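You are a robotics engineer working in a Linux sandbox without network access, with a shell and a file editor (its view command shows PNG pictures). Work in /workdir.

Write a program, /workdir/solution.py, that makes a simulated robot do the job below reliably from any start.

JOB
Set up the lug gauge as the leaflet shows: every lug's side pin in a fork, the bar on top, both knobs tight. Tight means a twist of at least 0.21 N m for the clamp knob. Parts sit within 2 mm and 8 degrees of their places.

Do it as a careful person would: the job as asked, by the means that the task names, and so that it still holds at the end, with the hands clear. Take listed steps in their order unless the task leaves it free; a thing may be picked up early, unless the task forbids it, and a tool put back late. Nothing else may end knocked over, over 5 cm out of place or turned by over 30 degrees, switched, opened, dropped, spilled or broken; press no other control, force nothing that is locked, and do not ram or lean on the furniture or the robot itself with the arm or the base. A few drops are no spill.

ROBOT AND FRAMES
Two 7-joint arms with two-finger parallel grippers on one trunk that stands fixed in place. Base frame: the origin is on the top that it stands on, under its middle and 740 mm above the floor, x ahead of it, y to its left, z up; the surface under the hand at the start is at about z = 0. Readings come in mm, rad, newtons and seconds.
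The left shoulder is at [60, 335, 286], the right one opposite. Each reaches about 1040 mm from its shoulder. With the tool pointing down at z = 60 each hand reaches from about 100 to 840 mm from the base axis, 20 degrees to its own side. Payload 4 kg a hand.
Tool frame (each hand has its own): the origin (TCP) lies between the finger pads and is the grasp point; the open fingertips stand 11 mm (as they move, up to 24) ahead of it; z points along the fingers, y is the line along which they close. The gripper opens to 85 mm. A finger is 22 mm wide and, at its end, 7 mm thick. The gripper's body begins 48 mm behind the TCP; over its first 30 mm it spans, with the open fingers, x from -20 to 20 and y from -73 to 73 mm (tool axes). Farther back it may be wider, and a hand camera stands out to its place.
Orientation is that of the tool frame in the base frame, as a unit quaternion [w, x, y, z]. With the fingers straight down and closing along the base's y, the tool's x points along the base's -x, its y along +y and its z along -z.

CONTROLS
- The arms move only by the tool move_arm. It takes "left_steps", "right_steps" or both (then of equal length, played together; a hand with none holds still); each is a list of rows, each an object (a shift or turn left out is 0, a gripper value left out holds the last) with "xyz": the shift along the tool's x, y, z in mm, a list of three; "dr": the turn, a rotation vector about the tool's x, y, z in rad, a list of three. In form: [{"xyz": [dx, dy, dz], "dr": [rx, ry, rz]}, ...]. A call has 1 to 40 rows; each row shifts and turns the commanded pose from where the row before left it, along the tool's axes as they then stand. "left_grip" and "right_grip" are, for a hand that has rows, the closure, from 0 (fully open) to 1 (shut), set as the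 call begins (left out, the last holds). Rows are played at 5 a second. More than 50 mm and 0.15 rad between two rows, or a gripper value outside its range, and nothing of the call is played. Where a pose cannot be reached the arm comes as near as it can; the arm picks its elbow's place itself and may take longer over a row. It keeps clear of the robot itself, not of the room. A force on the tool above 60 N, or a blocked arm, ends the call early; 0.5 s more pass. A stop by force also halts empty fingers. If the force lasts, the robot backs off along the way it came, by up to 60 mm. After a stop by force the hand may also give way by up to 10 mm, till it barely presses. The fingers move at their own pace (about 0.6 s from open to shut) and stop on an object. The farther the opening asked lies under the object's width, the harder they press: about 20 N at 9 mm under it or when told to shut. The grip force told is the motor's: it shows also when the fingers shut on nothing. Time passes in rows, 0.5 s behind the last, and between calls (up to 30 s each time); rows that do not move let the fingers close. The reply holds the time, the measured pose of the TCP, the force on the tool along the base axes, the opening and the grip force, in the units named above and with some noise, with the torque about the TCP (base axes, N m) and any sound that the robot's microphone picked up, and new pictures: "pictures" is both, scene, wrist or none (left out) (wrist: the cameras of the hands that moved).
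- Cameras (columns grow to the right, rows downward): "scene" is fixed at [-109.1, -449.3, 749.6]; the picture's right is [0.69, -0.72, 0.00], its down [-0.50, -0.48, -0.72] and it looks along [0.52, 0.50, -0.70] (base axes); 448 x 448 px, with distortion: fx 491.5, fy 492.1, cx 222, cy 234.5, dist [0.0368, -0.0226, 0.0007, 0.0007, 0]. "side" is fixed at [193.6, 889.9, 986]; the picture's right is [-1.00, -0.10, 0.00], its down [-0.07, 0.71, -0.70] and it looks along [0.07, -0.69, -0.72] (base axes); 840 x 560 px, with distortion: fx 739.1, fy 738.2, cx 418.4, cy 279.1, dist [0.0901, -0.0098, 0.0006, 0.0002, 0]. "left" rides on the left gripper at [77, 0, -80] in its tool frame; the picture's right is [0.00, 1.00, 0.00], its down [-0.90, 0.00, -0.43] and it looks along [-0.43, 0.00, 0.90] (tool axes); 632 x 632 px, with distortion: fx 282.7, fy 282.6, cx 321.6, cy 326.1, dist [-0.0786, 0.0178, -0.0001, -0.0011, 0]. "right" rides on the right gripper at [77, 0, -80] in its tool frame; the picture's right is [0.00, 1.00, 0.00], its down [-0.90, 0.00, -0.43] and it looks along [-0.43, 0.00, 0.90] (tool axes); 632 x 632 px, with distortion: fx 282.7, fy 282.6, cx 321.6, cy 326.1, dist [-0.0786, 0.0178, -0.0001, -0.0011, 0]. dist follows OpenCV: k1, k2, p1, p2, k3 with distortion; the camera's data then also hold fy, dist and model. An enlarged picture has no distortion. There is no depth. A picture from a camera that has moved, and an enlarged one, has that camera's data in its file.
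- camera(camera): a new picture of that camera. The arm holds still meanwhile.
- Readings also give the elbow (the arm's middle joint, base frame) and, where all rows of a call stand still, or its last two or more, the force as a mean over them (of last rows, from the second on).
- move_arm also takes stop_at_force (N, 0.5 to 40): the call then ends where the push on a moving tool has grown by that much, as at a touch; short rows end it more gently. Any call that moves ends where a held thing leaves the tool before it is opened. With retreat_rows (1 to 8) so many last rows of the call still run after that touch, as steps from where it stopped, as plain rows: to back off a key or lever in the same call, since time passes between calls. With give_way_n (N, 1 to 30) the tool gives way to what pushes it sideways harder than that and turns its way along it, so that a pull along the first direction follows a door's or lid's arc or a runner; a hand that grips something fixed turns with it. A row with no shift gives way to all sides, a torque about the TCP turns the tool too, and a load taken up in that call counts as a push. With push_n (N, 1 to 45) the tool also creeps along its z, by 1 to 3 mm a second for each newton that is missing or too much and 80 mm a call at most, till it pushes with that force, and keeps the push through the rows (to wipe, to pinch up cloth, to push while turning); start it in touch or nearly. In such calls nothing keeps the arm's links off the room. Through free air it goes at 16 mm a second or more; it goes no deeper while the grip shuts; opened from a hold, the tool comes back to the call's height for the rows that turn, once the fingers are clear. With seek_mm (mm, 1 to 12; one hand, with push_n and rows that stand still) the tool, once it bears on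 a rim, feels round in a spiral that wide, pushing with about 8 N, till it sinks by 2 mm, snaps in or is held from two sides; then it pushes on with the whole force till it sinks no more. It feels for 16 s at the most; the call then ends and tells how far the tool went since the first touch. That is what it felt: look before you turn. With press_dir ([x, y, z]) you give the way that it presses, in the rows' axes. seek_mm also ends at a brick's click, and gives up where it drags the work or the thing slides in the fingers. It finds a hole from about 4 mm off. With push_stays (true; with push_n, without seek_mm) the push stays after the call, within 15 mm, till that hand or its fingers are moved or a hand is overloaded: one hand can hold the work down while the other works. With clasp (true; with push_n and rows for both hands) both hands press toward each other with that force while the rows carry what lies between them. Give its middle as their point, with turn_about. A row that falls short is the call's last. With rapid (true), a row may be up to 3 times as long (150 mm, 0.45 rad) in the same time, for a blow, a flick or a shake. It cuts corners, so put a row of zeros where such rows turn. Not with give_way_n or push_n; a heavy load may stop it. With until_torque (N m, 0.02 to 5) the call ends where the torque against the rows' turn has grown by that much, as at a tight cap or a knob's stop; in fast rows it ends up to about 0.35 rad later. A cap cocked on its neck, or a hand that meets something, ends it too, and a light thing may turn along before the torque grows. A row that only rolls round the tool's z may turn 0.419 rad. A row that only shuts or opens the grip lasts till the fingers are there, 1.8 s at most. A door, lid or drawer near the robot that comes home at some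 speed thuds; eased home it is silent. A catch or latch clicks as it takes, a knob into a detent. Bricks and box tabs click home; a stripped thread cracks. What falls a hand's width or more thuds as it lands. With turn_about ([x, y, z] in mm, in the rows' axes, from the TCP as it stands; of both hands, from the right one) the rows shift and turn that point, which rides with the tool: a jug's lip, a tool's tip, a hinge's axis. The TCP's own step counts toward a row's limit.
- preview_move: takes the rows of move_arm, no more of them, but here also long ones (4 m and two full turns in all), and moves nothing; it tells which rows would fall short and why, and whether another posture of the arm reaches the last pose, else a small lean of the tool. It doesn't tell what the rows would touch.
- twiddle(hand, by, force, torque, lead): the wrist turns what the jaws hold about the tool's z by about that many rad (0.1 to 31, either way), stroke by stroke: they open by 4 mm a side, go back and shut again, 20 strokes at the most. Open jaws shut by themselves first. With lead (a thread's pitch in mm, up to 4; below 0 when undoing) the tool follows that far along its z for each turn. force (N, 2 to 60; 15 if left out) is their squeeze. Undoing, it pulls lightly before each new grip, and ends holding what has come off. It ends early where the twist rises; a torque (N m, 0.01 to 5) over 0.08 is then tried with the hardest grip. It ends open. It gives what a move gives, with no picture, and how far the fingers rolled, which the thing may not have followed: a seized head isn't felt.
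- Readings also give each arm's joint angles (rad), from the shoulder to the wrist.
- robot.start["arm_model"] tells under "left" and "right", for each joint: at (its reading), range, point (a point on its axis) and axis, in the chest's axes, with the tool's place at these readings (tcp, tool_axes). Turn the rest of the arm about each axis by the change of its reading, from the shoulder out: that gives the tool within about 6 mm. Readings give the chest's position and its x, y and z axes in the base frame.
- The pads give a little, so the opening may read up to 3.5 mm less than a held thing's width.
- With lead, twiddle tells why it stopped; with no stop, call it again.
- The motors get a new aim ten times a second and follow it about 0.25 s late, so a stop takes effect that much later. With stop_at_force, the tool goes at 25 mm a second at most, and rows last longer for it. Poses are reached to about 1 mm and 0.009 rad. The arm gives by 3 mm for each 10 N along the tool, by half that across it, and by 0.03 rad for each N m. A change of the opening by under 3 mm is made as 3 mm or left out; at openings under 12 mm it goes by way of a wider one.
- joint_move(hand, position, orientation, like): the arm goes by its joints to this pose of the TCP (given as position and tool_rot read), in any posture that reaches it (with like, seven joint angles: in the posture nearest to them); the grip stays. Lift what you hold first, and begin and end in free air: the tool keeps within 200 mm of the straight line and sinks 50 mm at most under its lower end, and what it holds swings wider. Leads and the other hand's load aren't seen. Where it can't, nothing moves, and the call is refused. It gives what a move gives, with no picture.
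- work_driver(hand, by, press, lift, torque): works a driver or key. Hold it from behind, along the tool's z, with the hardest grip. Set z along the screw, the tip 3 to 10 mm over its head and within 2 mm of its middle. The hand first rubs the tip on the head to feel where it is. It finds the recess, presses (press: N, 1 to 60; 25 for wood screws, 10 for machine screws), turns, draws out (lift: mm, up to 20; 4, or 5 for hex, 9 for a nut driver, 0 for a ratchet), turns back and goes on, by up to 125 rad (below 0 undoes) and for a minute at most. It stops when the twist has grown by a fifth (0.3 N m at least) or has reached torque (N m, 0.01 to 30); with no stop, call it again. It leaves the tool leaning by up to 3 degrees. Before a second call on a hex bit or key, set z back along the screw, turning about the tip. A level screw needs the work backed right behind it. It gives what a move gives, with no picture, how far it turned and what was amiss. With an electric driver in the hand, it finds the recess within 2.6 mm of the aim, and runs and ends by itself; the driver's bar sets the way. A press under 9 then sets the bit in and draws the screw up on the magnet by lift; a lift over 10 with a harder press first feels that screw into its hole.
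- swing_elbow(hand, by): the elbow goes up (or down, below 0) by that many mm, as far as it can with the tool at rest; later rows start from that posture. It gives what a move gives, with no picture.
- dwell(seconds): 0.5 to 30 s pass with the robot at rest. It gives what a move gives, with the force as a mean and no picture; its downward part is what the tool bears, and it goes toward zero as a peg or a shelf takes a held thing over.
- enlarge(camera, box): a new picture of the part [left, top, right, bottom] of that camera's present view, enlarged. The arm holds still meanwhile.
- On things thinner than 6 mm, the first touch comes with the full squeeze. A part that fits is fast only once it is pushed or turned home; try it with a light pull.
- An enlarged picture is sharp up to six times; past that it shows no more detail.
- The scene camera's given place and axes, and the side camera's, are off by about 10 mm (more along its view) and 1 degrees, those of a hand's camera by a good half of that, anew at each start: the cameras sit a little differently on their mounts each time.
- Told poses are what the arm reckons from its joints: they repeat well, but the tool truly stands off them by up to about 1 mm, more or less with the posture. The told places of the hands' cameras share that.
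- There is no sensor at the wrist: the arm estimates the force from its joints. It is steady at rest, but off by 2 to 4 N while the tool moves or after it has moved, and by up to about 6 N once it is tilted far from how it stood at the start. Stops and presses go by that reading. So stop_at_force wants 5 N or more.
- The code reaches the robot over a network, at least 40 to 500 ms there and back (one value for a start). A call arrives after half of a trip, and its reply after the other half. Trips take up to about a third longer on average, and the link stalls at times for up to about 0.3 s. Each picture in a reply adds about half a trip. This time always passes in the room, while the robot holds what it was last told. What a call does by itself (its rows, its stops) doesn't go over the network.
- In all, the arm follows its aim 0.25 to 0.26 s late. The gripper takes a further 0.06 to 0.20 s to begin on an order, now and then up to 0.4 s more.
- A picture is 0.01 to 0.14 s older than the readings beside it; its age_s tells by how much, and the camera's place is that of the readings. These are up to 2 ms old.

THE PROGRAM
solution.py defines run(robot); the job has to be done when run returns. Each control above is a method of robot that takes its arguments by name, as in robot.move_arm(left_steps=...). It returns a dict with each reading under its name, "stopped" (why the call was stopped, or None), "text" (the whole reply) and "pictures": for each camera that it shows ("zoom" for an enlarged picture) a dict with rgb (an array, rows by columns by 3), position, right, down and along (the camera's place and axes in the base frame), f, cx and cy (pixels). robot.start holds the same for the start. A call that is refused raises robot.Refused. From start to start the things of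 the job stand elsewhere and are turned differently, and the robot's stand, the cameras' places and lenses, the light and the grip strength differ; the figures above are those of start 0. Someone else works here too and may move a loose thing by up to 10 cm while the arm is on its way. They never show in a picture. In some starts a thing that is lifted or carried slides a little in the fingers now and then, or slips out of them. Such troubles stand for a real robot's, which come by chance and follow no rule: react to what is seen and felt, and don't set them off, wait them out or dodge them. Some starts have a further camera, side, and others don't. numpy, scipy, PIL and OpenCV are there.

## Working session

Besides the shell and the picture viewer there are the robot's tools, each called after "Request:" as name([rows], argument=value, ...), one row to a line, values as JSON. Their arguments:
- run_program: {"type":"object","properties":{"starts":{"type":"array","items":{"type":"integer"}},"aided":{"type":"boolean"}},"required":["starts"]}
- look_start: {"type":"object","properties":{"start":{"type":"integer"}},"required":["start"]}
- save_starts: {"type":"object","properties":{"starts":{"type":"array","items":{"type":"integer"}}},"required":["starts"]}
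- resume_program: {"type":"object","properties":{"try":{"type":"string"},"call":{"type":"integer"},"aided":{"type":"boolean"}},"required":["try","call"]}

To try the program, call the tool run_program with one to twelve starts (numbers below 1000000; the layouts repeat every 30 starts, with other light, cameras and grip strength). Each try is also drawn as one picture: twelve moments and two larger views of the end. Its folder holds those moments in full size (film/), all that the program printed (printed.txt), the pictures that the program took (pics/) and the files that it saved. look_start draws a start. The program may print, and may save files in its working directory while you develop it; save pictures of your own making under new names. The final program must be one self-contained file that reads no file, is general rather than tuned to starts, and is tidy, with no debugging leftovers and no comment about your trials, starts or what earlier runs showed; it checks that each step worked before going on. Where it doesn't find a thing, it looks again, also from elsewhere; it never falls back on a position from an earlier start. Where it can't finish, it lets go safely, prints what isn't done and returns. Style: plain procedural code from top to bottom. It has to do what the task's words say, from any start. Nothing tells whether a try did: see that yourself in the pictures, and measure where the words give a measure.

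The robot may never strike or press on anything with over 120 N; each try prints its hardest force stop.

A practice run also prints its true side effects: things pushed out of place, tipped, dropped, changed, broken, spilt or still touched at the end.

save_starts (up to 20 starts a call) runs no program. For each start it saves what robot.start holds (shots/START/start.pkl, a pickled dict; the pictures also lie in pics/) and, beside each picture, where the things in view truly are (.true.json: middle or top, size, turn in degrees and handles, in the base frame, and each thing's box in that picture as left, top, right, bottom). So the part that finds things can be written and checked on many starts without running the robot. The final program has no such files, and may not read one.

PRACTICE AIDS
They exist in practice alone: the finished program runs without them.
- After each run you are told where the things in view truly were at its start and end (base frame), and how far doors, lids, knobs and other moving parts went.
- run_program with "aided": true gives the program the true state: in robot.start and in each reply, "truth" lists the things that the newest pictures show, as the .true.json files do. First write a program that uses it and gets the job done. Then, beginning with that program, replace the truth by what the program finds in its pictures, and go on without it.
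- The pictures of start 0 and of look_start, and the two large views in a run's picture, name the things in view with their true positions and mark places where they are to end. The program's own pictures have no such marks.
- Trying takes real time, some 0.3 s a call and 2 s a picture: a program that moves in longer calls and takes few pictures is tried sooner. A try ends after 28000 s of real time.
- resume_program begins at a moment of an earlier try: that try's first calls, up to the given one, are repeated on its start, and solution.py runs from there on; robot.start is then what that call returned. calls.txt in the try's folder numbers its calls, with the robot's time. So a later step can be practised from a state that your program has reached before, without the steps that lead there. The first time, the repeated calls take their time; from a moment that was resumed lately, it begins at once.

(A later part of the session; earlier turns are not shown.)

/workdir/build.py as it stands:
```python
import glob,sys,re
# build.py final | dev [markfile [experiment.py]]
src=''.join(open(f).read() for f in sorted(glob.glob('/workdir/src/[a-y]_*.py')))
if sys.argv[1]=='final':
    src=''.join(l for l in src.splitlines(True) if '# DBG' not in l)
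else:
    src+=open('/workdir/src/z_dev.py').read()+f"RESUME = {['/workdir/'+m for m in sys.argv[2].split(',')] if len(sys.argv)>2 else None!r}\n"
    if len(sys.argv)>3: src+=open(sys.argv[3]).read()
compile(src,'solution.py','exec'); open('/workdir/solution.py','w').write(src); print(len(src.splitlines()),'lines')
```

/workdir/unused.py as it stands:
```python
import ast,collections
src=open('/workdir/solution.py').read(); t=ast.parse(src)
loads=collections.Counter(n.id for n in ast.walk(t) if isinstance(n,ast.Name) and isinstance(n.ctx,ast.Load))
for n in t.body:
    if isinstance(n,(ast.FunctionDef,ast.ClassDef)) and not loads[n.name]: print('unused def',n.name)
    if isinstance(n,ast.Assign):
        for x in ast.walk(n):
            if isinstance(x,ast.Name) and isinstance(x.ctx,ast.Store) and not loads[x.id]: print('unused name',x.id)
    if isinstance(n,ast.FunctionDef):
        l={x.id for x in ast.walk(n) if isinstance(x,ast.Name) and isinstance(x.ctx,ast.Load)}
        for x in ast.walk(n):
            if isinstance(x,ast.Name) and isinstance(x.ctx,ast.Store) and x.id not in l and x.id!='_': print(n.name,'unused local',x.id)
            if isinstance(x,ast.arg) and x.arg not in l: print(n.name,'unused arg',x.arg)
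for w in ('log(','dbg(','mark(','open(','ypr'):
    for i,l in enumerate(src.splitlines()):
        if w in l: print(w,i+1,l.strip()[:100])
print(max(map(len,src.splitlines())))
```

Request:
run_program(starts=[147,148,149,150,151,152,157,166,168,170,171,172])

```text
start 147: the program ran to its end; ended at 1831 s after 690 calls; force stops 1, the hardest at 64 N; side effects: none; picture: runs/055_start147/film.png
truly, at the start (base frame, mm): gauge base middle [382.0, -29.0, 42.0], turned -91.0 degrees; plated lug middle [298.0, 45.0, 18.0], turned -126.0 degrees; plated lug middle [482.0, 163.0, 18.0], turned -162.0 degrees; plated lug middle [386.0, 188.0, 22.0], turned 156.0 degrees; nest block middle [200.0, 129.0, 17.0], turned 118.0 degrees; plated lug middle [429.0, -235.0, 22.0], turned -167.0 degrees; plated lug middle [364.0, -233.0, 22.0], turned 159.0 degrees; plated lug middle [303.0, -249.0, 22.0], turned 154.0 degrees; nest block middle [232.0, -160.0, 20.0], turned 33.0 degrees; gauge bar middle [469.0, -31.0, 23.0], turned -91.0 degrees; clamp knob middle [310.0, 259.0, 18.0], turned -127.0 degrees; clamp knob middle [321.0, -344.0, 18.0], turned -35.0 degrees; gauge leaflet middle [622.0, -3.0, 133.0], turned -89.0 degrees; gauge kit board middle [357.0, -28.0, 9.0], turned -91.0 degrees; yellow cloth middle [369.0, -552.0, 18.0], its own corners [[302.0, -486.0, 1.0], [266.0, -571.0, 21.0], [469.0, -581.0, 3.0], [404.0, -450.0, 1.0]], 34% lying open
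truly, at the end (base frame, mm): gauge base middle [382.0, -28.0, 42.0], turned -91.0 degrees; plated lug middle [384.0, 61.0, 46.0], turned 179.0 degrees; plated lug middle [383.0, -5.0, 46.0], turned 178.0 degrees; plated lug middle [384.0, 28.0, 46.0], turned 178.0 degrees; nest block middle [381.0, 28.0, 36.0], turned -92.0 degrees; plated lug middle [382.0, -49.0, 46.0], turned 178.0 degrees; plated lug middle [381.0, -82.0, 46.0], turned 178.0 degrees; plated lug middle [380.0, -115.0, 46.0], turned 179.0 degrees; nest block middle [378.0, -82.0, 36.0], turned -92.0 degrees; gauge bar middle [391.0, -28.0, 55.0], turned -91.0 degrees; clamp knob middle [394.0, 100.0, 67.0], turned -169.0 degrees; clamp knob middle [388.0, -156.0, 67.0], turned -75.0 degrees; yellow cloth middle [369.0, -552.0, 18.0], its own corners [[302.0, -486.0, 1.0], [266.0, -571.0, 21.0], [469.0, -581.0, 3.0], [404.0, -450.0, 1.0]], 34% lying open; white tray middle [605.0, 530.0, 15.0], turned -90.0 degrees
Setback: test drop gold
Setback: test drop black
Setback: the part is not between the fingers
Setback: no bar part was found
Setback: test drop bar
Setback: test drop knob
The gauge is set up and both knobs are tight.

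start 148: the program ran to its end; ended at 1160 s after 636 calls; force stops 0; side effects: none; picture: runs/055_start148/film.png
truly, at the start (base frame, mm): gauge base middle [338.0, 44.0, 42.0], turned -90.0 degrees; plated lug middle [390.0, 248.0, 22.0], turned 166.0 degrees; plated lug middle [326.0, 249.0, 22.0], turned -160.0 degrees; plated lug middle [273.0, 200.0, 18.0], turned -106.0 degrees; nest block middle [200.0, 190.0, 20.0], turned -81.0 degrees; plated lug middle [388.0, -161.0, 22.0], turned -166.0 degrees; plated lug middle [439.0, -169.0, 18.0], turned -67.0 degrees; plated lug middle [277.0, -128.0, 18.0], turned 170.0 degrees; nest block middle [202.0, -117.0, 20.0], turned 92.0 degrees; gauge bar middle [425.0, 44.0, 23.0], turned -90.0 degrees; clamp knob middle [376.0, 302.0, 18.0], turned 107.0 degrees; clamp knob middle [421.0, -254.0, 18.0], turned 116.0 degrees; gauge leaflet middle [578.0, 5.0, 133.0], turned -90.0 degrees; gauge kit board middle [313.0, 44.0, 9.0], turned -90.0 degrees; white tray middle [555.0, 580.0, 15.0], turned -90.0 degrees; yellow cloth middle [319.0, -502.0, 18.0], its own corners [[252.0, -436.0, 1.0], [216.0, -521.0, 21.0], [419.0, -531.0, 3.0], [354.0, -400.0, 1.0]], 34% lying open
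truly, at the end (base frame, mm): gauge base middle [338.0, 44.0, 42.0], turned -90.0 degrees; plated lug middle [338.0, 66.0, 46.0], turned 179.0 degrees; plated lug middle [339.0, 99.0, 46.0], turned 179.0 degrees; plated lug middle [339.0, 132.0, 46.0], turned 179.0 degrees; nest block middle [336.0, 99.0, 36.0], turned -91.0 degrees; plated lug middle [338.0, -44.0, 46.0], turned 180.0 degrees; plated lug middle [338.0, -11.0, 46.0], turned 180.0 degrees; plated lug middle [338.0, 22.0, 46.0], turned 180.0 degrees; nest block middle [335.0, -11.0, 36.0], turned -90.0 degrees; gauge bar middle [347.0, 44.0, 55.0], turned -90.0 degrees; clamp knob middle [348.0, 172.0, 75.0], turned 60.0 degrees; clamp knob middle [474.0, -6.0, 14.0], turned 4.0 degrees; yellow cloth middle [319.0, -502.0, 18.0], its own corners [[252.0, -436.0, 1.0], [216.0, -521.0, 21.0], [419.0, -531.0, 3.0], [354.0, -400.0, 1.0]], 34% lying open; white tray middle [555.0, 580.0, 15.0], turned -90.0 degrees
Setback: test drop white
Setback: test drop gold
Setback: test drop black
Setback: test drop knob
Setback: the part is not between the fingers
Setback: no grasp fits the knob part
Setback: no grasp fits the knob part
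Setback: no grasp fits the knob part
Setback: no grasp fits the knob part
Setback: no grasp fits the knob part
Not done. Parts not set: knob - the knobs may not be tight.

start 149: the program ran to its end; ended at 1582 s after 651 calls; force stops 0; side effects: none; picture: runs/055_start149/film.png
truly, at the start (base frame, mm): gauge base middle [313.0, 23.0, 42.0], turned 87.0 degrees; plated lug middle [431.0, 212.0, 18.0], turned 100.0 degrees; plated lug middle [350.0, 227.0, 22.0], turned 137.0 degrees; plated lug middle [274.0, 205.0, 20.0], turned 116.0 degrees; nest block middle [167.0, 208.0, 18.0], turned 116.0 degrees; plated lug middle [353.0, -172.0, 22.0], turned -160.0 degrees; plated lug middle [435.0, -145.0, 18.0], turned 98.0 degrees; plated lug middle [271.0, -178.0, 22.0], turned -53.0 degrees; nest block middle [232.0, -36.0, 20.0], turned -90.0 degrees; gauge bar middle [427.0, 38.0, 23.0], turned -90.0 degrees; clamp knob middle [354.0, 292.0, 18.0], turned 54.0 degrees; clamp knob middle [381.0, -242.0, 18.0], turned 167.0 degrees; gauge leaflet middle [577.0, 52.0, 133.0], turned -91.0 degrees; gauge kit board middle [315.0, 38.0, 9.0], turned -90.0 degrees; white tray middle [555.0, 580.0, 15.0], turned -90.0 degrees
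truly, at the end (base frame, mm): gauge base middle [313.0, 23.0, 42.0], turned 87.0 degrees; plated lug middle [312.0, 1.0, 46.0], turned -3.0 degrees; plated lug middle [309.0, -64.0, 46.0], turned -3.0 degrees; plated lug middle [310.0, -32.0, 46.0], turned -3.0 degrees; nest block middle [313.0, -32.0, 36.0], turned 87.0 degrees; plated lug middle [318.0, 111.0, 46.0], turned -4.0 degrees; plated lug middle [314.0, 45.0, 46.0], turned -3.0 degrees; plated lug middle [316.0, 79.0, 46.0], turned -3.0 degrees; nest block middle [319.0, 78.0, 36.0], turned 86.0 degrees; gauge bar middle [304.0, 23.0, 55.0], turned -93.0 degrees; clamp knob middle [311.0, 152.0, 67.0], turned 172.0 degrees; clamp knob middle [297.0, -104.0, 67.0], turned 98.0 degrees; yellow cloth middle [319.0, -502.0, 18.0], its own corners [[252.0, -436.0, 1.0], [216.0, -521.0, 21.0], [419.0, -531.0, 3.0], [354.0, -400.0, 1.0]], 34% lying open; white tray middle [555.0, 580.0, 15.0], turned -90.0 degrees
Setback: test drop red
Setback: stopped in row 6 (right hand): the held thing left the tool; the commanded pose is now the measured one
Setback: test drop gold
Setback: test drop gold
Setback: the part is not between the fingers
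Setback: test drop knob
The gauge is set up and both knobs are tight.

start 150: the program ran to its end; ended at 1698 s after 671 calls; force stops 0; side effects: none; picture: runs/055_start150/film.png
truly, at the start (base frame, mm): gauge base middle [335.0, -20.0, 42.0], turned -90.0 degrees; plated lug middle [247.0, 92.0, 18.0], turned -46.0 degrees; plated lug middle [257.0, 142.0, 18.0], turned 98.0 degrees; plated lug middle [390.0, 203.0, 22.0], turned 88.0 degrees; nest block middle [139.0, 101.0, 16.0], turned 140.0 degrees; plated lug middle [372.0, -206.0, 22.0], turned 137.0 degrees; plated lug middle [322.0, -225.0, 22.0], turned 160.0 degrees; plated lug middle [262.0, -225.0, 22.0], turned -174.0 degrees; nest block middle [213.0, -143.0, 20.0], turned -23.0 degrees; gauge bar middle [422.0, -20.0, 23.0], turned -90.0 degrees; clamp knob middle [279.0, 326.0, 8.0], turned 0.0 degrees; clamp knob middle [429.0, -274.0, 18.0], turned -16.0 degrees; gauge leaflet middle [569.0, -20.0, 133.0], turned -90.0 degrees; gauge kit board middle [310.0, -20.0, 9.0], turned -90.0 degrees; yellow cloth middle [319.0, -552.0, 18.0], its own corners [[252.0, -486.0, 1.0], [216.0, -571.0, 21.0], [419.0, -581.0, 3.0], [354.0, -450.0, 1.0]], 34% lying open
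truly, at the end (base frame, mm): gauge base middle [335.0, -20.0, 42.0], turned -90.0 degrees; plated lug middle [336.0, 34.0, 46.0], turned -180.0 degrees; plated lug middle [335.0, 68.0, 46.0], turned -180.0 degrees; plated lug middle [336.0, 2.0, 46.0], turned -180.0 degrees; nest block middle [333.0, 35.0, 36.0], turned -90.0 degrees; plated lug middle [335.0, -75.0, 46.0], turned -180.0 degrees; plated lug middle [335.0, -108.0, 46.0], turned 180.0 degrees; plated lug middle [336.0, -42.0, 46.0], turned 180.0 degrees; nest block middle [333.0, -75.0, 36.0], turned -90.0 degrees; gauge bar middle [345.0, -20.0, 55.0], turned -90.0 degrees; clamp knob middle [344.0, -148.0, 67.0], turned -128.0 degrees; clamp knob middle [344.0, 108.0, 67.0], turned 149.0 degrees; yellow cloth middle [319.0, -552.0, 18.0], its own corners [[252.0, -486.0, 1.0], [216.0, -571.0, 21.0], [419.0, -581.0, 3.0], [354.0, -450.0, 1.0]], 34% lying open; white tray middle [555.0, 530.0, 15.0], turned -90.0 degrees
Setback: test drop red
Setback: the part is no longer where it was
Setback: test drop black
Setback: test drop black
Setback: test drop knob
Setback: the fingers met something
The gauge is set up and both knobs are tight.

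start 151: the program ran to its end; ended at 1467 s after 638 calls; force stops 0; side effects: none; picture: runs/055_start151/film.png
truly, at the start (base frame, mm): gauge base middle [361.0, 8.0, 42.0], turned -85.0 degrees; plated lug middle [402.0, 187.0, 22.0], turned -113.0 degrees; plated lug middle [448.0, 200.0, 18.0], turned 65.0 degrees; plated lug middle [332.0, 191.0, 22.0], turned -164.0 degrees; nest block middle [224.0, 111.0, 20.0], turned 88.0 degrees; plated lug middle [471.0, -176.0, 18.0], turned -86.0 degrees; plated lug middle [366.0, -197.0, 22.0], turned 165.0 degrees; plated lug middle [306.0, -203.0, 22.0], turned -169.0 degrees; nest block middle [253.0, -125.0, 20.0], turned -16.0 degrees; gauge bar middle [447.0, 16.0, 23.0], turned -85.0 degrees; clamp knob middle [288.0, 274.0, 18.0], turned -108.0 degrees; clamp knob middle [428.0, -330.0, 9.0], turned 54.0 degrees; gauge leaflet middle [620.0, 48.0, 133.0], turned -90.0 degrees; gauge kit board middle [336.0, 5.0, 9.0], turned -85.0 degrees; yellow cloth middle [369.0, -552.0, 18.0], its own corners [[302.0, -486.0, 1.0], [266.0, -571.0, 21.0], [469.0, -581.0, 3.0], [404.0, -450.0, 1.0]], 34% lying open
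truly, at the end (base frame, mm): gauge base middle [361.0, 8.0, 42.0], turned -85.0 degrees; plated lug middle [359.0, 30.0, 46.0], turned -176.0 degrees; plated lug middle [354.0, 95.0, 46.0], turned -175.0 degrees; plated lug middle [356.0, 63.0, 46.0], turned -175.0 degrees; nest block middle [354.0, 62.0, 36.0], turned -85.0 degrees; plated lug middle [364.0, -14.0, 46.0], turned -174.0 degrees; plated lug middle [366.0, -47.0, 46.0], turned -175.0 degrees; plated lug middle [369.0, -80.0, 46.0], turned -175.0 degrees; nest block middle [364.0, -48.0, 36.0], turned -85.0 degrees; gauge bar middle [370.0, 9.0, 55.0], turned -85.0 degrees; clamp knob middle [382.0, -119.0, 67.0], turned 79.0 degrees; clamp knob middle [358.0, 136.0, 67.0], turned 70.0 degrees; yellow cloth middle [369.0, -552.0, 18.0], its own corners [[302.0, -486.0, 1.0], [266.0, -571.0, 21.0], [469.0, -581.0, 3.0], [404.0, -450.0, 1.0]], 34% lying open; white tray middle [605.0, 530.0, 15.0], turned -90.0 degrees
Setback: test drop black
Setback: test drop black
Setback: test drop bar
Setback: test drop knob
Setback: the part is no longer where it was
The gauge is set up and both knobs are tight.

start 152: the program ran to its end; ended at 1286 s after 590 calls; force stops 0; side effects: none; picture: runs/055_start152/film.png
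truly, at the start (base frame, mm): gauge base middle [385.0, 130.0, 42.0], turned -90.0 degrees; plated lug middle [474.0, 323.0, 18.0], turned 90.0 degrees; plated lug middle [425.0, 318.0, 22.0], turned 105.0 degrees; plated lug middle [312.0, 335.0, 22.0], turned 174.0 degrees; nest block middle [279.0, 238.0, 20.0], turned 88.0 degrees; plated lug middle [319.0, -15.0, 18.0], turned -146.0 degrees; plated lug middle [372.0, -75.0, 22.0], turned 160.0 degrees; plated lug middle [292.0, -78.0, 22.0], turned 103.0 degrees; nest block middle [231.0, -22.0, 20.0], turned -93.0 degrees; gauge bar middle [472.0, 130.0, 23.0], turned -90.0 degrees; clamp knob middle [439.0, 446.0, 18.0], turned 89.0 degrees; clamp knob middle [367.0, -224.0, 8.0], turned -96.0 degrees; gauge leaflet middle [614.0, 33.0, 133.0], turned -90.0 degrees; gauge kit board middle [360.0, 130.0, 9.0], turned -90.0 degrees
truly, at the end (base frame, mm): gauge base middle [385.0, 130.0, 42.0], turned -90.0 degrees; plated lug middle [386.0, 151.0, 46.0], turned -180.0 degrees; plated lug middle [385.0, 184.0, 46.0], turned -179.0 degrees; plated lug middle [386.0, 217.0, 46.0], turned -180.0 degrees; nest block middle [383.0, 184.0, 36.0], turned -90.0 degrees; plated lug middle [386.0, 41.0, 46.0], turned 180.0 degrees; plated lug middle [386.0, 107.0, 46.0], turned -180.0 degrees; plated lug middle [386.0, 74.0, 46.0], turned -180.0 degrees; nest block middle [383.0, 74.0, 36.0], turned -90.0 degrees; gauge bar middle [394.0, 129.0, 55.0], turned -90.0 degrees; clamp knob middle [394.0, 2.0, 67.0], turned -140.0 degrees; clamp knob middle [394.0, 258.0, 67.0], turned 53.0 degrees; yellow cloth middle [369.0, -402.0, 18.0], its own corners [[302.0, -336.0, 1.0], [266.0, -421.0, 21.0], [469.0,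 -431.0, 3.0], [404.0, -300.0, 1.0]], 34% lying open; white tray middle [605.0, 680.0, 15.0], turned -90.0 degrees
Setback: test drop gold
Setback: test drop black
Setback: test drop bar
Setback: test drop knob
The gauge is set up and both knobs are tight.

start 157: the program ran to its end; ended at 1318 s after 539 calls; force stops 0; side effects: none; picture: runs/055_start157/film.png
truly, at the start (base frame, mm): gauge base middle [335.0, 130.0, 42.0], turned -90.0 degrees; plated lug middle [403.0, 331.0, 22.0], turned -45.0 degrees; plated lug middle [322.0, 335.0, 22.0], turned -160.0 degrees; plated lug middle [259.0, 295.0, 18.0], turned 178.0 degrees; nest block middle [208.0, 223.0, 20.0], turned -148.0 degrees; plated lug middle [419.0, -60.0, 18.0], turned 91.0 degrees; plated lug middle [354.0, -77.0, 22.0], turned -165.0 degrees; plated lug middle [255.0, 4.0, 18.0], turned -140.0 degrees; nest block middle [183.0, -6.0, 20.0], turned 102.0 degrees; gauge bar middle [422.0, 130.0, 23.0], turned -90.0 degrees; clamp knob middle [259.0, 363.0, 18.0], turned 126.0 degrees; clamp knob middle [323.0, -240.0, 8.0], turned 95.0 degrees; gauge leaflet middle [572.0, 96.0, 133.0], turned -90.0 degrees; gauge kit board middle [310.0, 130.0, 9.0], turned -90.0 degrees
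truly, at the end (base frame, mm): gauge base middle [335.0, 130.0, 42.0], turned -90.0 degrees; plated lug middle [335.0, 218.0, 46.0], turned -180.0 degrees; plated lug middle [335.0, 153.0, 46.0], turned -180.0 degrees; plated lug middle [335.0, 186.0, 46.0], turned -180.0 degrees; nest block middle [333.0, 185.0, 36.0], turned -90.0 degrees; plated lug middle [335.0, 75.0, 46.0], turned -180.0 degrees; plated lug middle [335.0, 42.0, 46.0], turned -180.0 degrees; plated lug middle [335.0, 108.0, 46.0], turned -180.0 degrees; nest block middle [332.0, 75.0, 36.0], turned -90.0 degrees; gauge bar middle [345.0, 130.0, 55.0], turned -90.0 degrees; clamp knob middle [344.0, 2.0, 67.0], turned -8.0 degrees; clamp knob middle [344.0, 258.0, 68.0], turned 124.0 degrees; yellow cloth middle [319.0, -402.0, 18.0], its own corners [[252.0, -336.0, 1.0], [216.0, -421.0, 21.0], [419.0, -431.0, 3.0], [354.0, -300.0, 1.0]], 34% lying open; white tray middle [555.0, 680.0, 15.0], turned -90.0 degrees
Setback: test drop white
Setback: test drop gold
Setback: test drop gold
Setback: test drop knob
The gauge is set up and both knobs are tight.

start 166: the program ran to its end; ended at 1295 s after 580 calls; force stops 0; side effects: none; picture: runs/055_start166/film.png
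truly, at the start (base frame, mm): gauge base middle [331.0, 19.0, 42.0], turned -90.0 degrees; plated lug middle [412.0, 234.0, 22.0], turned 14.0 degrees; plated lug middle [319.0, 224.0, 22.0], turned -160.0 degrees; plated lug middle [250.0, 34.0, 18.0], turned -126.0 degrees; nest block middle [160.0, 224.0, 18.0], turned -96.0 degrees; plated lug middle [433.0, -172.0, 18.0], turned -36.0 degrees; plated lug middle [316.0, -186.0, 22.0], turned 160.0 degrees; plated lug middle [241.0, -150.0, 22.0], turned 164.0 degrees; nest block middle [227.0, -23.0, 20.0], turned -180.0 degrees; gauge bar middle [418.0, 18.0, 23.0], turned -90.0 degrees; clamp knob middle [290.0, 302.0, 18.0], turned -74.0 degrees; clamp knob middle [323.0, -236.0, 18.0], turned -58.0 degrees; gauge leaflet middle [573.0, 38.0, 133.0], turned -92.0 degrees; gauge kit board middle [306.0, 19.0, 9.0], turned -90.0 degrees; yellow cloth middle [319.0, -502.0, 18.0], its own corners [[252.0, -436.0, 1.0], [216.0, -521.0, 21.0], [419.0, -531.0, 3.0], [354.0, -400.0, 1.0]], 34% lying open
truly, at the end (base frame, mm): gauge base middle [332.0, 19.0, 42.0], turned -90.0 degrees; plated lug middle [333.0, 41.0, 46.0], turned 179.0 degrees; plated lug middle [333.0, 107.0, 46.0], turned -180.0 degrees; plated lug middle [332.0, 74.0, 46.0], turned 180.0 degrees; nest block middle [330.0, 74.0, 36.0], turned -90.0 degrees; plated lug middle [331.0, -36.0, 46.0], turned 180.0 degrees; plated lug middle [331.0, -3.0, 46.0], turned -179.0 degrees; plated lug middle [331.0, -69.0, 46.0], turned 179.0 degrees; nest block middle [329.0, -36.0, 36.0], turned -90.0 degrees; gauge bar middle [341.0, 19.0, 55.0], turned -90.0 degrees; clamp knob middle [340.0, -109.0, 67.0], turned 14.0 degrees; clamp knob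 middle [341.0, 147.0, 67.0], turned -174.0 degrees; yellow cloth middle [319.0, -502.0, 18.0], its own corners [[252.0, -436.0, 1.0], [216.0, -521.0, 21.0], [419.0, -531.0, 3.0], [354.0, -400.0, 1.0]], 34% lying open; white tray middle [555.0, 580.0, 15.0], turned -90.0 degrees
Setback: test drop red
Setback: test drop gold
Setback: test drop black
Setback: test drop knob
Setback: the part sits askew in the fingers
The gauge is set up and both knobs are tight.

start 168: the program ran to its end; ended at 710 s after 302 calls; force stops 0; side effects: none; picture: runs/055_start168/film.png
truly, at the start (base frame, mm): gauge base middle [285.0, 80.0, 42.0], turned -90.0 degrees; plated lug middle [205.0, 121.0, 18.0], turned 62.0 degrees; plated lug middle [394.0, 259.0, 18.0], turned 129.0 degrees; plated lug middle [212.0, 285.0, 22.0], turned 174.0 degrees; nest block middle [112.0, 217.0, 19.0], turned -39.0 degrees; plated lug middle [390.0, -140.0, 18.0], turned -120.0 degrees; plated lug middle [345.0, -109.0, 22.0], turned -91.0 degrees; plated lug middle [196.0, -87.0, 18.0], turned 177.0 degrees; nest block middle [167.0, 18.0, 20.0], turned 158.0 degrees; gauge bar middle [372.0, 80.0, 23.0], turned -90.0 degrees; clamp knob middle [270.0, 441.0, 8.0], turned -143.0 degrees; clamp knob middle [332.0, -239.0, 18.0], turned 155.0 degrees; gauge leaflet middle [532.0, 31.0, 133.0], turned -90.0 degrees; gauge kit board middle [260.0, 80.0, 9.0], turned -90.0 degrees
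truly, at the end (base frame, mm): gauge base middle [285.0, 80.0, 42.0], turned -90.0 degrees; plated lug middle [285.0, 101.0, 46.0], turned 179.0 degrees; plated lug middle [285.0, 134.0, 46.0], turned 180.0 degrees; plated lug middle [150.0, 336.0, 18.0], turned -134.0 degrees; nest block middle [282.0, 135.0, 36.0], turned -90.0 degrees; plated lug middle [390.0, -140.0, 18.0], turned -120.0 degrees; plated lug middle [345.0, -109.0, 22.0], turned -91.0 degrees; plated lug middle [196.0, -87.0, 18.0], turned 177.0 degrees; nest block middle [283.0, 25.0, 36.0], turned -90.0 degrees; gauge bar middle [372.0, 80.0, 23.0], turned -90.0 degrees; clamp knob middle [270.0, 441.0, 8.0], turned -143.0 degrees; clamp knob middle [332.0, -239.0, 18.0], turned 155.0 degrees; white tray middle [505.0, 630.0, 15.0], turned -90.0 degrees; yellow cloth middle [269.0, -452.0, 18.0], its own corners [[202.0, -386.0, 1.0], [166.0, -471.0, 21.0], [369.0, -481.0, 3.0], [304.0, -350.0, 1.0]], 34% lying open
Setback: test drop white
Setback: test drop gold
Setback: the part is no longer where it was
Setback: no gold part was found
Setback: no gold part was found
Setback: no gold part was found
Setback: no gold part was found
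Not done. Parts not set: gold, black, black, black, bar, knob, knob - the knobs may not be tight.

start 170: the program ran to its end; ended at 1305 s after 558 calls; force stops 0; side effects: none; picture: runs/055_start170/film.png
truly, at the start (base frame, mm): gauge base middle [335.0, -70.0, 42.0], turned -90.0 degrees; plated lug middle [386.0, 135.0, 22.0], turned 166.0 degrees; plated lug middle [322.0, 135.0, 22.0], turned -160.0 degrees; plated lug middle [430.0, 115.0, 18.0], turned -169.0 degrees; nest block middle [171.0, 128.0, 20.0], turned 13.0 degrees; plated lug middle [362.0, -269.0, 24.0], turned 6.0 degrees; plated lug middle [254.0, -73.0, 18.0], turned 180.0 degrees; plated lug middle [424.0, -248.0, 18.0], turned 141.0 degrees; nest block middle [234.0, -164.0, 20.0], turned -59.0 degrees; gauge bar middle [422.0, -70.0, 23.0], turned -90.0 degrees; clamp knob middle [339.0, 285.0, 8.0], turned 146.0 degrees; clamp knob middle [279.0, -346.0, 18.0], turned 99.0 degrees; gauge leaflet middle [571.0, -72.0, 133.0], turned -91.0 degrees; gauge kit board middle [310.0, -70.0, 9.0], turned -90.0 degrees; yellow cloth middle [319.0, -602.0, 18.0], its own corners [[252.0, -536.0, 1.0], [216.0, -621.0, 21.0], [419.0, -631.0, 3.0], [354.0, -500.0, 1.0]], 34% lying open
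truly, at the end (base frame, mm): gauge base middle [335.0, -70.0, 42.0], turned -90.0 degrees; plated lug middle [335.0, -16.0, 46.0], turned 180.0 degrees; plated lug middle [335.0, 17.0, 46.0], turned -180.0 degrees; plated lug middle [335.0, -49.0, 46.0], turned 180.0 degrees; nest block middle [333.0, -15.0, 36.0], turned -90.0 degrees; plated lug middle [336.0, -92.0, 46.0], turned 180.0 degrees; plated lug middle [336.0, -158.0, 46.0], turned 180.0 degrees; plated lug middle [335.0, -125.0, 46.0], turned 180.0 degrees; nest block middle [333.0, -125.0, 36.0], turned -90.0 degrees; gauge bar middle [345.0, -70.0, 55.0], turned -90.0 degrees; clamp knob middle [344.0, -198.0, 67.0], turned 46.0 degrees; clamp knob middle [344.0, 58.0, 67.0], turned 89.0 degrees; yellow cloth middle [319.0, -602.0, 18.0], its own corners [[252.0, -536.0, 1.0], [216.0, -621.0, 21.0], [419.0, -631.0, 3.0], [354.0, -500.0, 1.0]], 34% lying open; white tray middle [555.0, 480.0, 15.0], turned -90.0 degrees
Setback: test drop gold
Setback: test drop gold
Setback: test drop bar
Setback: test drop knob
The gauge is set up and both knobs are tight.

start 171: the program ran to its end; ended at 1809 s after 708 calls; force stops 0; side effects: none; picture: runs/055_start171/film.png
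truly, at the start (base frame, mm): gauge base middle [335.0, 30.0, 42.0], turned -90.0 degrees; plated lug middle [246.0, 186.0, 18.0], turned -119.0 degrees; plated lug middle [322.0, 235.0, 22.0], turned -160.0 degrees; plated lug middle [434.0, 237.0, 18.0], turned -166.0 degrees; nest block middle [167.0, 149.0, 19.0], turned -99.0 degrees; plated lug middle [425.0, -155.0, 20.0], turned 83.0 degrees; plated lug middle [257.0, 70.0, 18.0], turned -82.0 degrees; plated lug middle [259.0, -113.0, 18.0], turned 90.0 degrees; nest block middle [171.0, -150.0, 20.0], turned 109.0 degrees; gauge bar middle [422.0, 30.0, 23.0], turned -90.0 degrees; clamp knob middle [250.0, 309.0, 18.0], turned 66.0 degrees; clamp knob middle [350.0, -294.0, 18.0], turned 92.0 degrees; gauge leaflet middle [570.0, 30.0, 133.0], turned -90.0 degrees; gauge kit board middle [310.0, 30.0, 9.0], turned -90.0 degrees; white tray middle [555.0, 580.0, 15.0], turned -90.0 degrees
truly, at the end (base frame, mm): gauge base middle [335.0, 30.0, 42.0], turned -90.0 degrees; plated lug middle [335.0, 119.0, 46.0], turned -180.0 degrees; plated lug middle [335.0, 85.0, 46.0], turned -180.0 degrees; plated lug middle [335.0, 52.0, 46.0], turned -180.0 degrees; nest block middle [332.0, 85.0, 36.0], turned -90.0 degrees; plated lug middle [336.0, -57.0, 46.0], turned 180.0 degrees; plated lug middle [335.0, -25.0, 46.0], turned -180.0 degrees; plated lug middle [336.0, 9.0, 46.0], turned -180.0 degrees; nest block middle [333.0, -25.0, 36.0], turned -90.0 degrees; gauge bar middle [344.0, 30.0, 55.0], turned -90.0 degrees; clamp knob middle [344.0, 158.0, 67.0], turned 19.0 degrees; clamp knob middle [344.0, -98.0, 67.0], turned 59.0 degrees; yellow cloth middle [319.0, -502.0, 18.0], its own corners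 [[252.0, -436.0, 1.0], [216.0, -521.0, 21.0], [419.0, -531.0, 3.0], [354.0, -400.0, 1.0]], 34% lying open; white tray middle [555.0, 580.0, 15.0], turned -90.0 degrees
Setback: test drop white
Setback: stopped in row 5 (left hand): the held thing left the tool; the commanded pose is now the measured one
Setback: the part is no longer where it was
Setback: test drop gold
Setback: test drop black
Setback: test drop knob
The gauge is set up and both knobs are tight.

start 172: the program ran to its end; ended at 1588 s after 566 calls; force stops 0; side effects: none; picture: runs/055_start172/film.png
truly, at the start (base frame, mm): gauge base middle [285.0, 30.0, 42.0], turned -90.0 degrees; plated lug middle [202.0, 185.0, 18.0], turned 17.0 degrees; plated lug middle [386.0, 219.0, 18.0], turned 47.0 degrees; plated lug middle [273.0, 205.0, 22.0], turned -95.0 degrees; nest block middle [93.0, 179.0, 15.0], turned 80.0 degrees; plated lug middle [382.0, -140.0, 18.0], turned -88.0 degrees; plated lug middle [268.0, -145.0, 18.0], turned -178.0 degrees; plated lug middle [207.0, -131.0, 18.0], turned -142.0 degrees; nest block middle [125.0, -94.0, 20.0], turned 94.0 degrees; gauge bar middle [372.0, 30.0, 23.0], turned -90.0 degrees; clamp knob middle [379.0, 307.0, 18.0], turned 37.0 degrees; clamp knob middle [212.0, -220.0, 18.0], turned 38.0 degrees; gauge leaflet middle [522.0, 18.0, 133.0], turned -88.0 degrees; gauge kit board middle [260.0, 30.0, 9.0], turned -90.0 degrees
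truly, at the end (base frame, mm): gauge base middle [285.0, 30.0, 42.0], turned -90.0 degrees; plated lug middle [285.0, 85.0, 46.0], turned 180.0 degrees; plated lug middle [286.0, 118.0, 46.0], turned 180.0 degrees; plated lug middle [285.0, 52.0, 46.0], turned -180.0 degrees; nest block middle [283.0, 85.0, 36.0], turned -90.0 degrees; plated lug middle [285.0, -58.0, 46.0], turned -180.0 degrees; plated lug middle [286.0, 8.0, 46.0], turned -180.0 degrees; plated lug middle [286.0, -25.0, 46.0], turned 180.0 degrees; nest block middle [283.0, -25.0, 36.0], turned -90.0 degrees; gauge bar middle [294.0, 30.0, 55.0], turned -90.0 degrees; clamp knob middle [294.0, 158.0, 67.0], turned -50.0 degrees; clamp knob middle [294.0, -98.0, 67.0], turned 9.0 degrees; yellow cloth middle [269.0, -502.0, 18.0], its own corners [[202.0, -436.0, 1.0], [166.0, -521.0, 21.0], [369.0, -531.0, 3.0], [304.0, -400.0, 1.0]], 34% lying open; white tray middle [505.0, 580.0, 15.0], turned -90.0 degrees
Setback: test drop white
Setback: test drop gold
Setback: test drop black
Setback: test drop knob
The gauge is set up and both knobs are tight.
```

```bash
cd /workdir && ls && wc -l src/*.py && ls runs | tail -15 && python build.py final && python unused.py
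```

```text
build.py
bund.py
cad.py
cal_all.py
col1.py
col2.py
data
dev.py
e1.py
e2.py
e3.py
e4.py
ed.py
ex1.py
ex2.py
ex3.py
ex4.py
f1.pkl
f1.py
f2.py
f3.pkl
f3.py
f4.pkl
f4.py
f5.pkl
f5.py
f6.py
f7.pkl
f7.py
final_v1.py
g1.py
h1.py
h2.py
h3.py
ks.sh
lg.sh
lib0.py
m1.jpg
mont.py
pics
pl.py
rs.py
runs
shots
sm.py
solution.py
src
src_bak1
src_bak10
src_bak2
src_bak3
src_bak4
src_bak5
src_bak6
src_bak7
src_bak8
src_bak9
start0
t1.py
t10.py
t11.py
t12.py
t13.py
t14.py
t15.py
t16.py
t17.py
t18.py
t2.py
t3.py
t4.py
t5.py
t6.py
t7.py
t8.pkl
t8.py
t9.py
tl.py
unused.py
vis.py
x1.py
x2.py
x3.py
x4.py
x5.py
x6.py
x7.py
x8.py
  119 src/a_geo.py
  110 src/b_models.py
  236 src/c_vis.py
  100 src/d_find.py
  254 src/e_arm.py
  164 src/f_survey.py
  172 src/g_plan.py
  517 src/h_job.py
   51 src/z_dev.py
 1723 total
052_start141
053_start141
054_start141
055_start147
055_start148
055_start149
055_start150
055_start151
055_start152
055_start157
055_start166
055_start168
055_start170
055_start171
055_start172
1632 lines
unused def run
log( 236 red, green, blue = np.moveaxis(2 * np.log(img), 2, 0)
134
```

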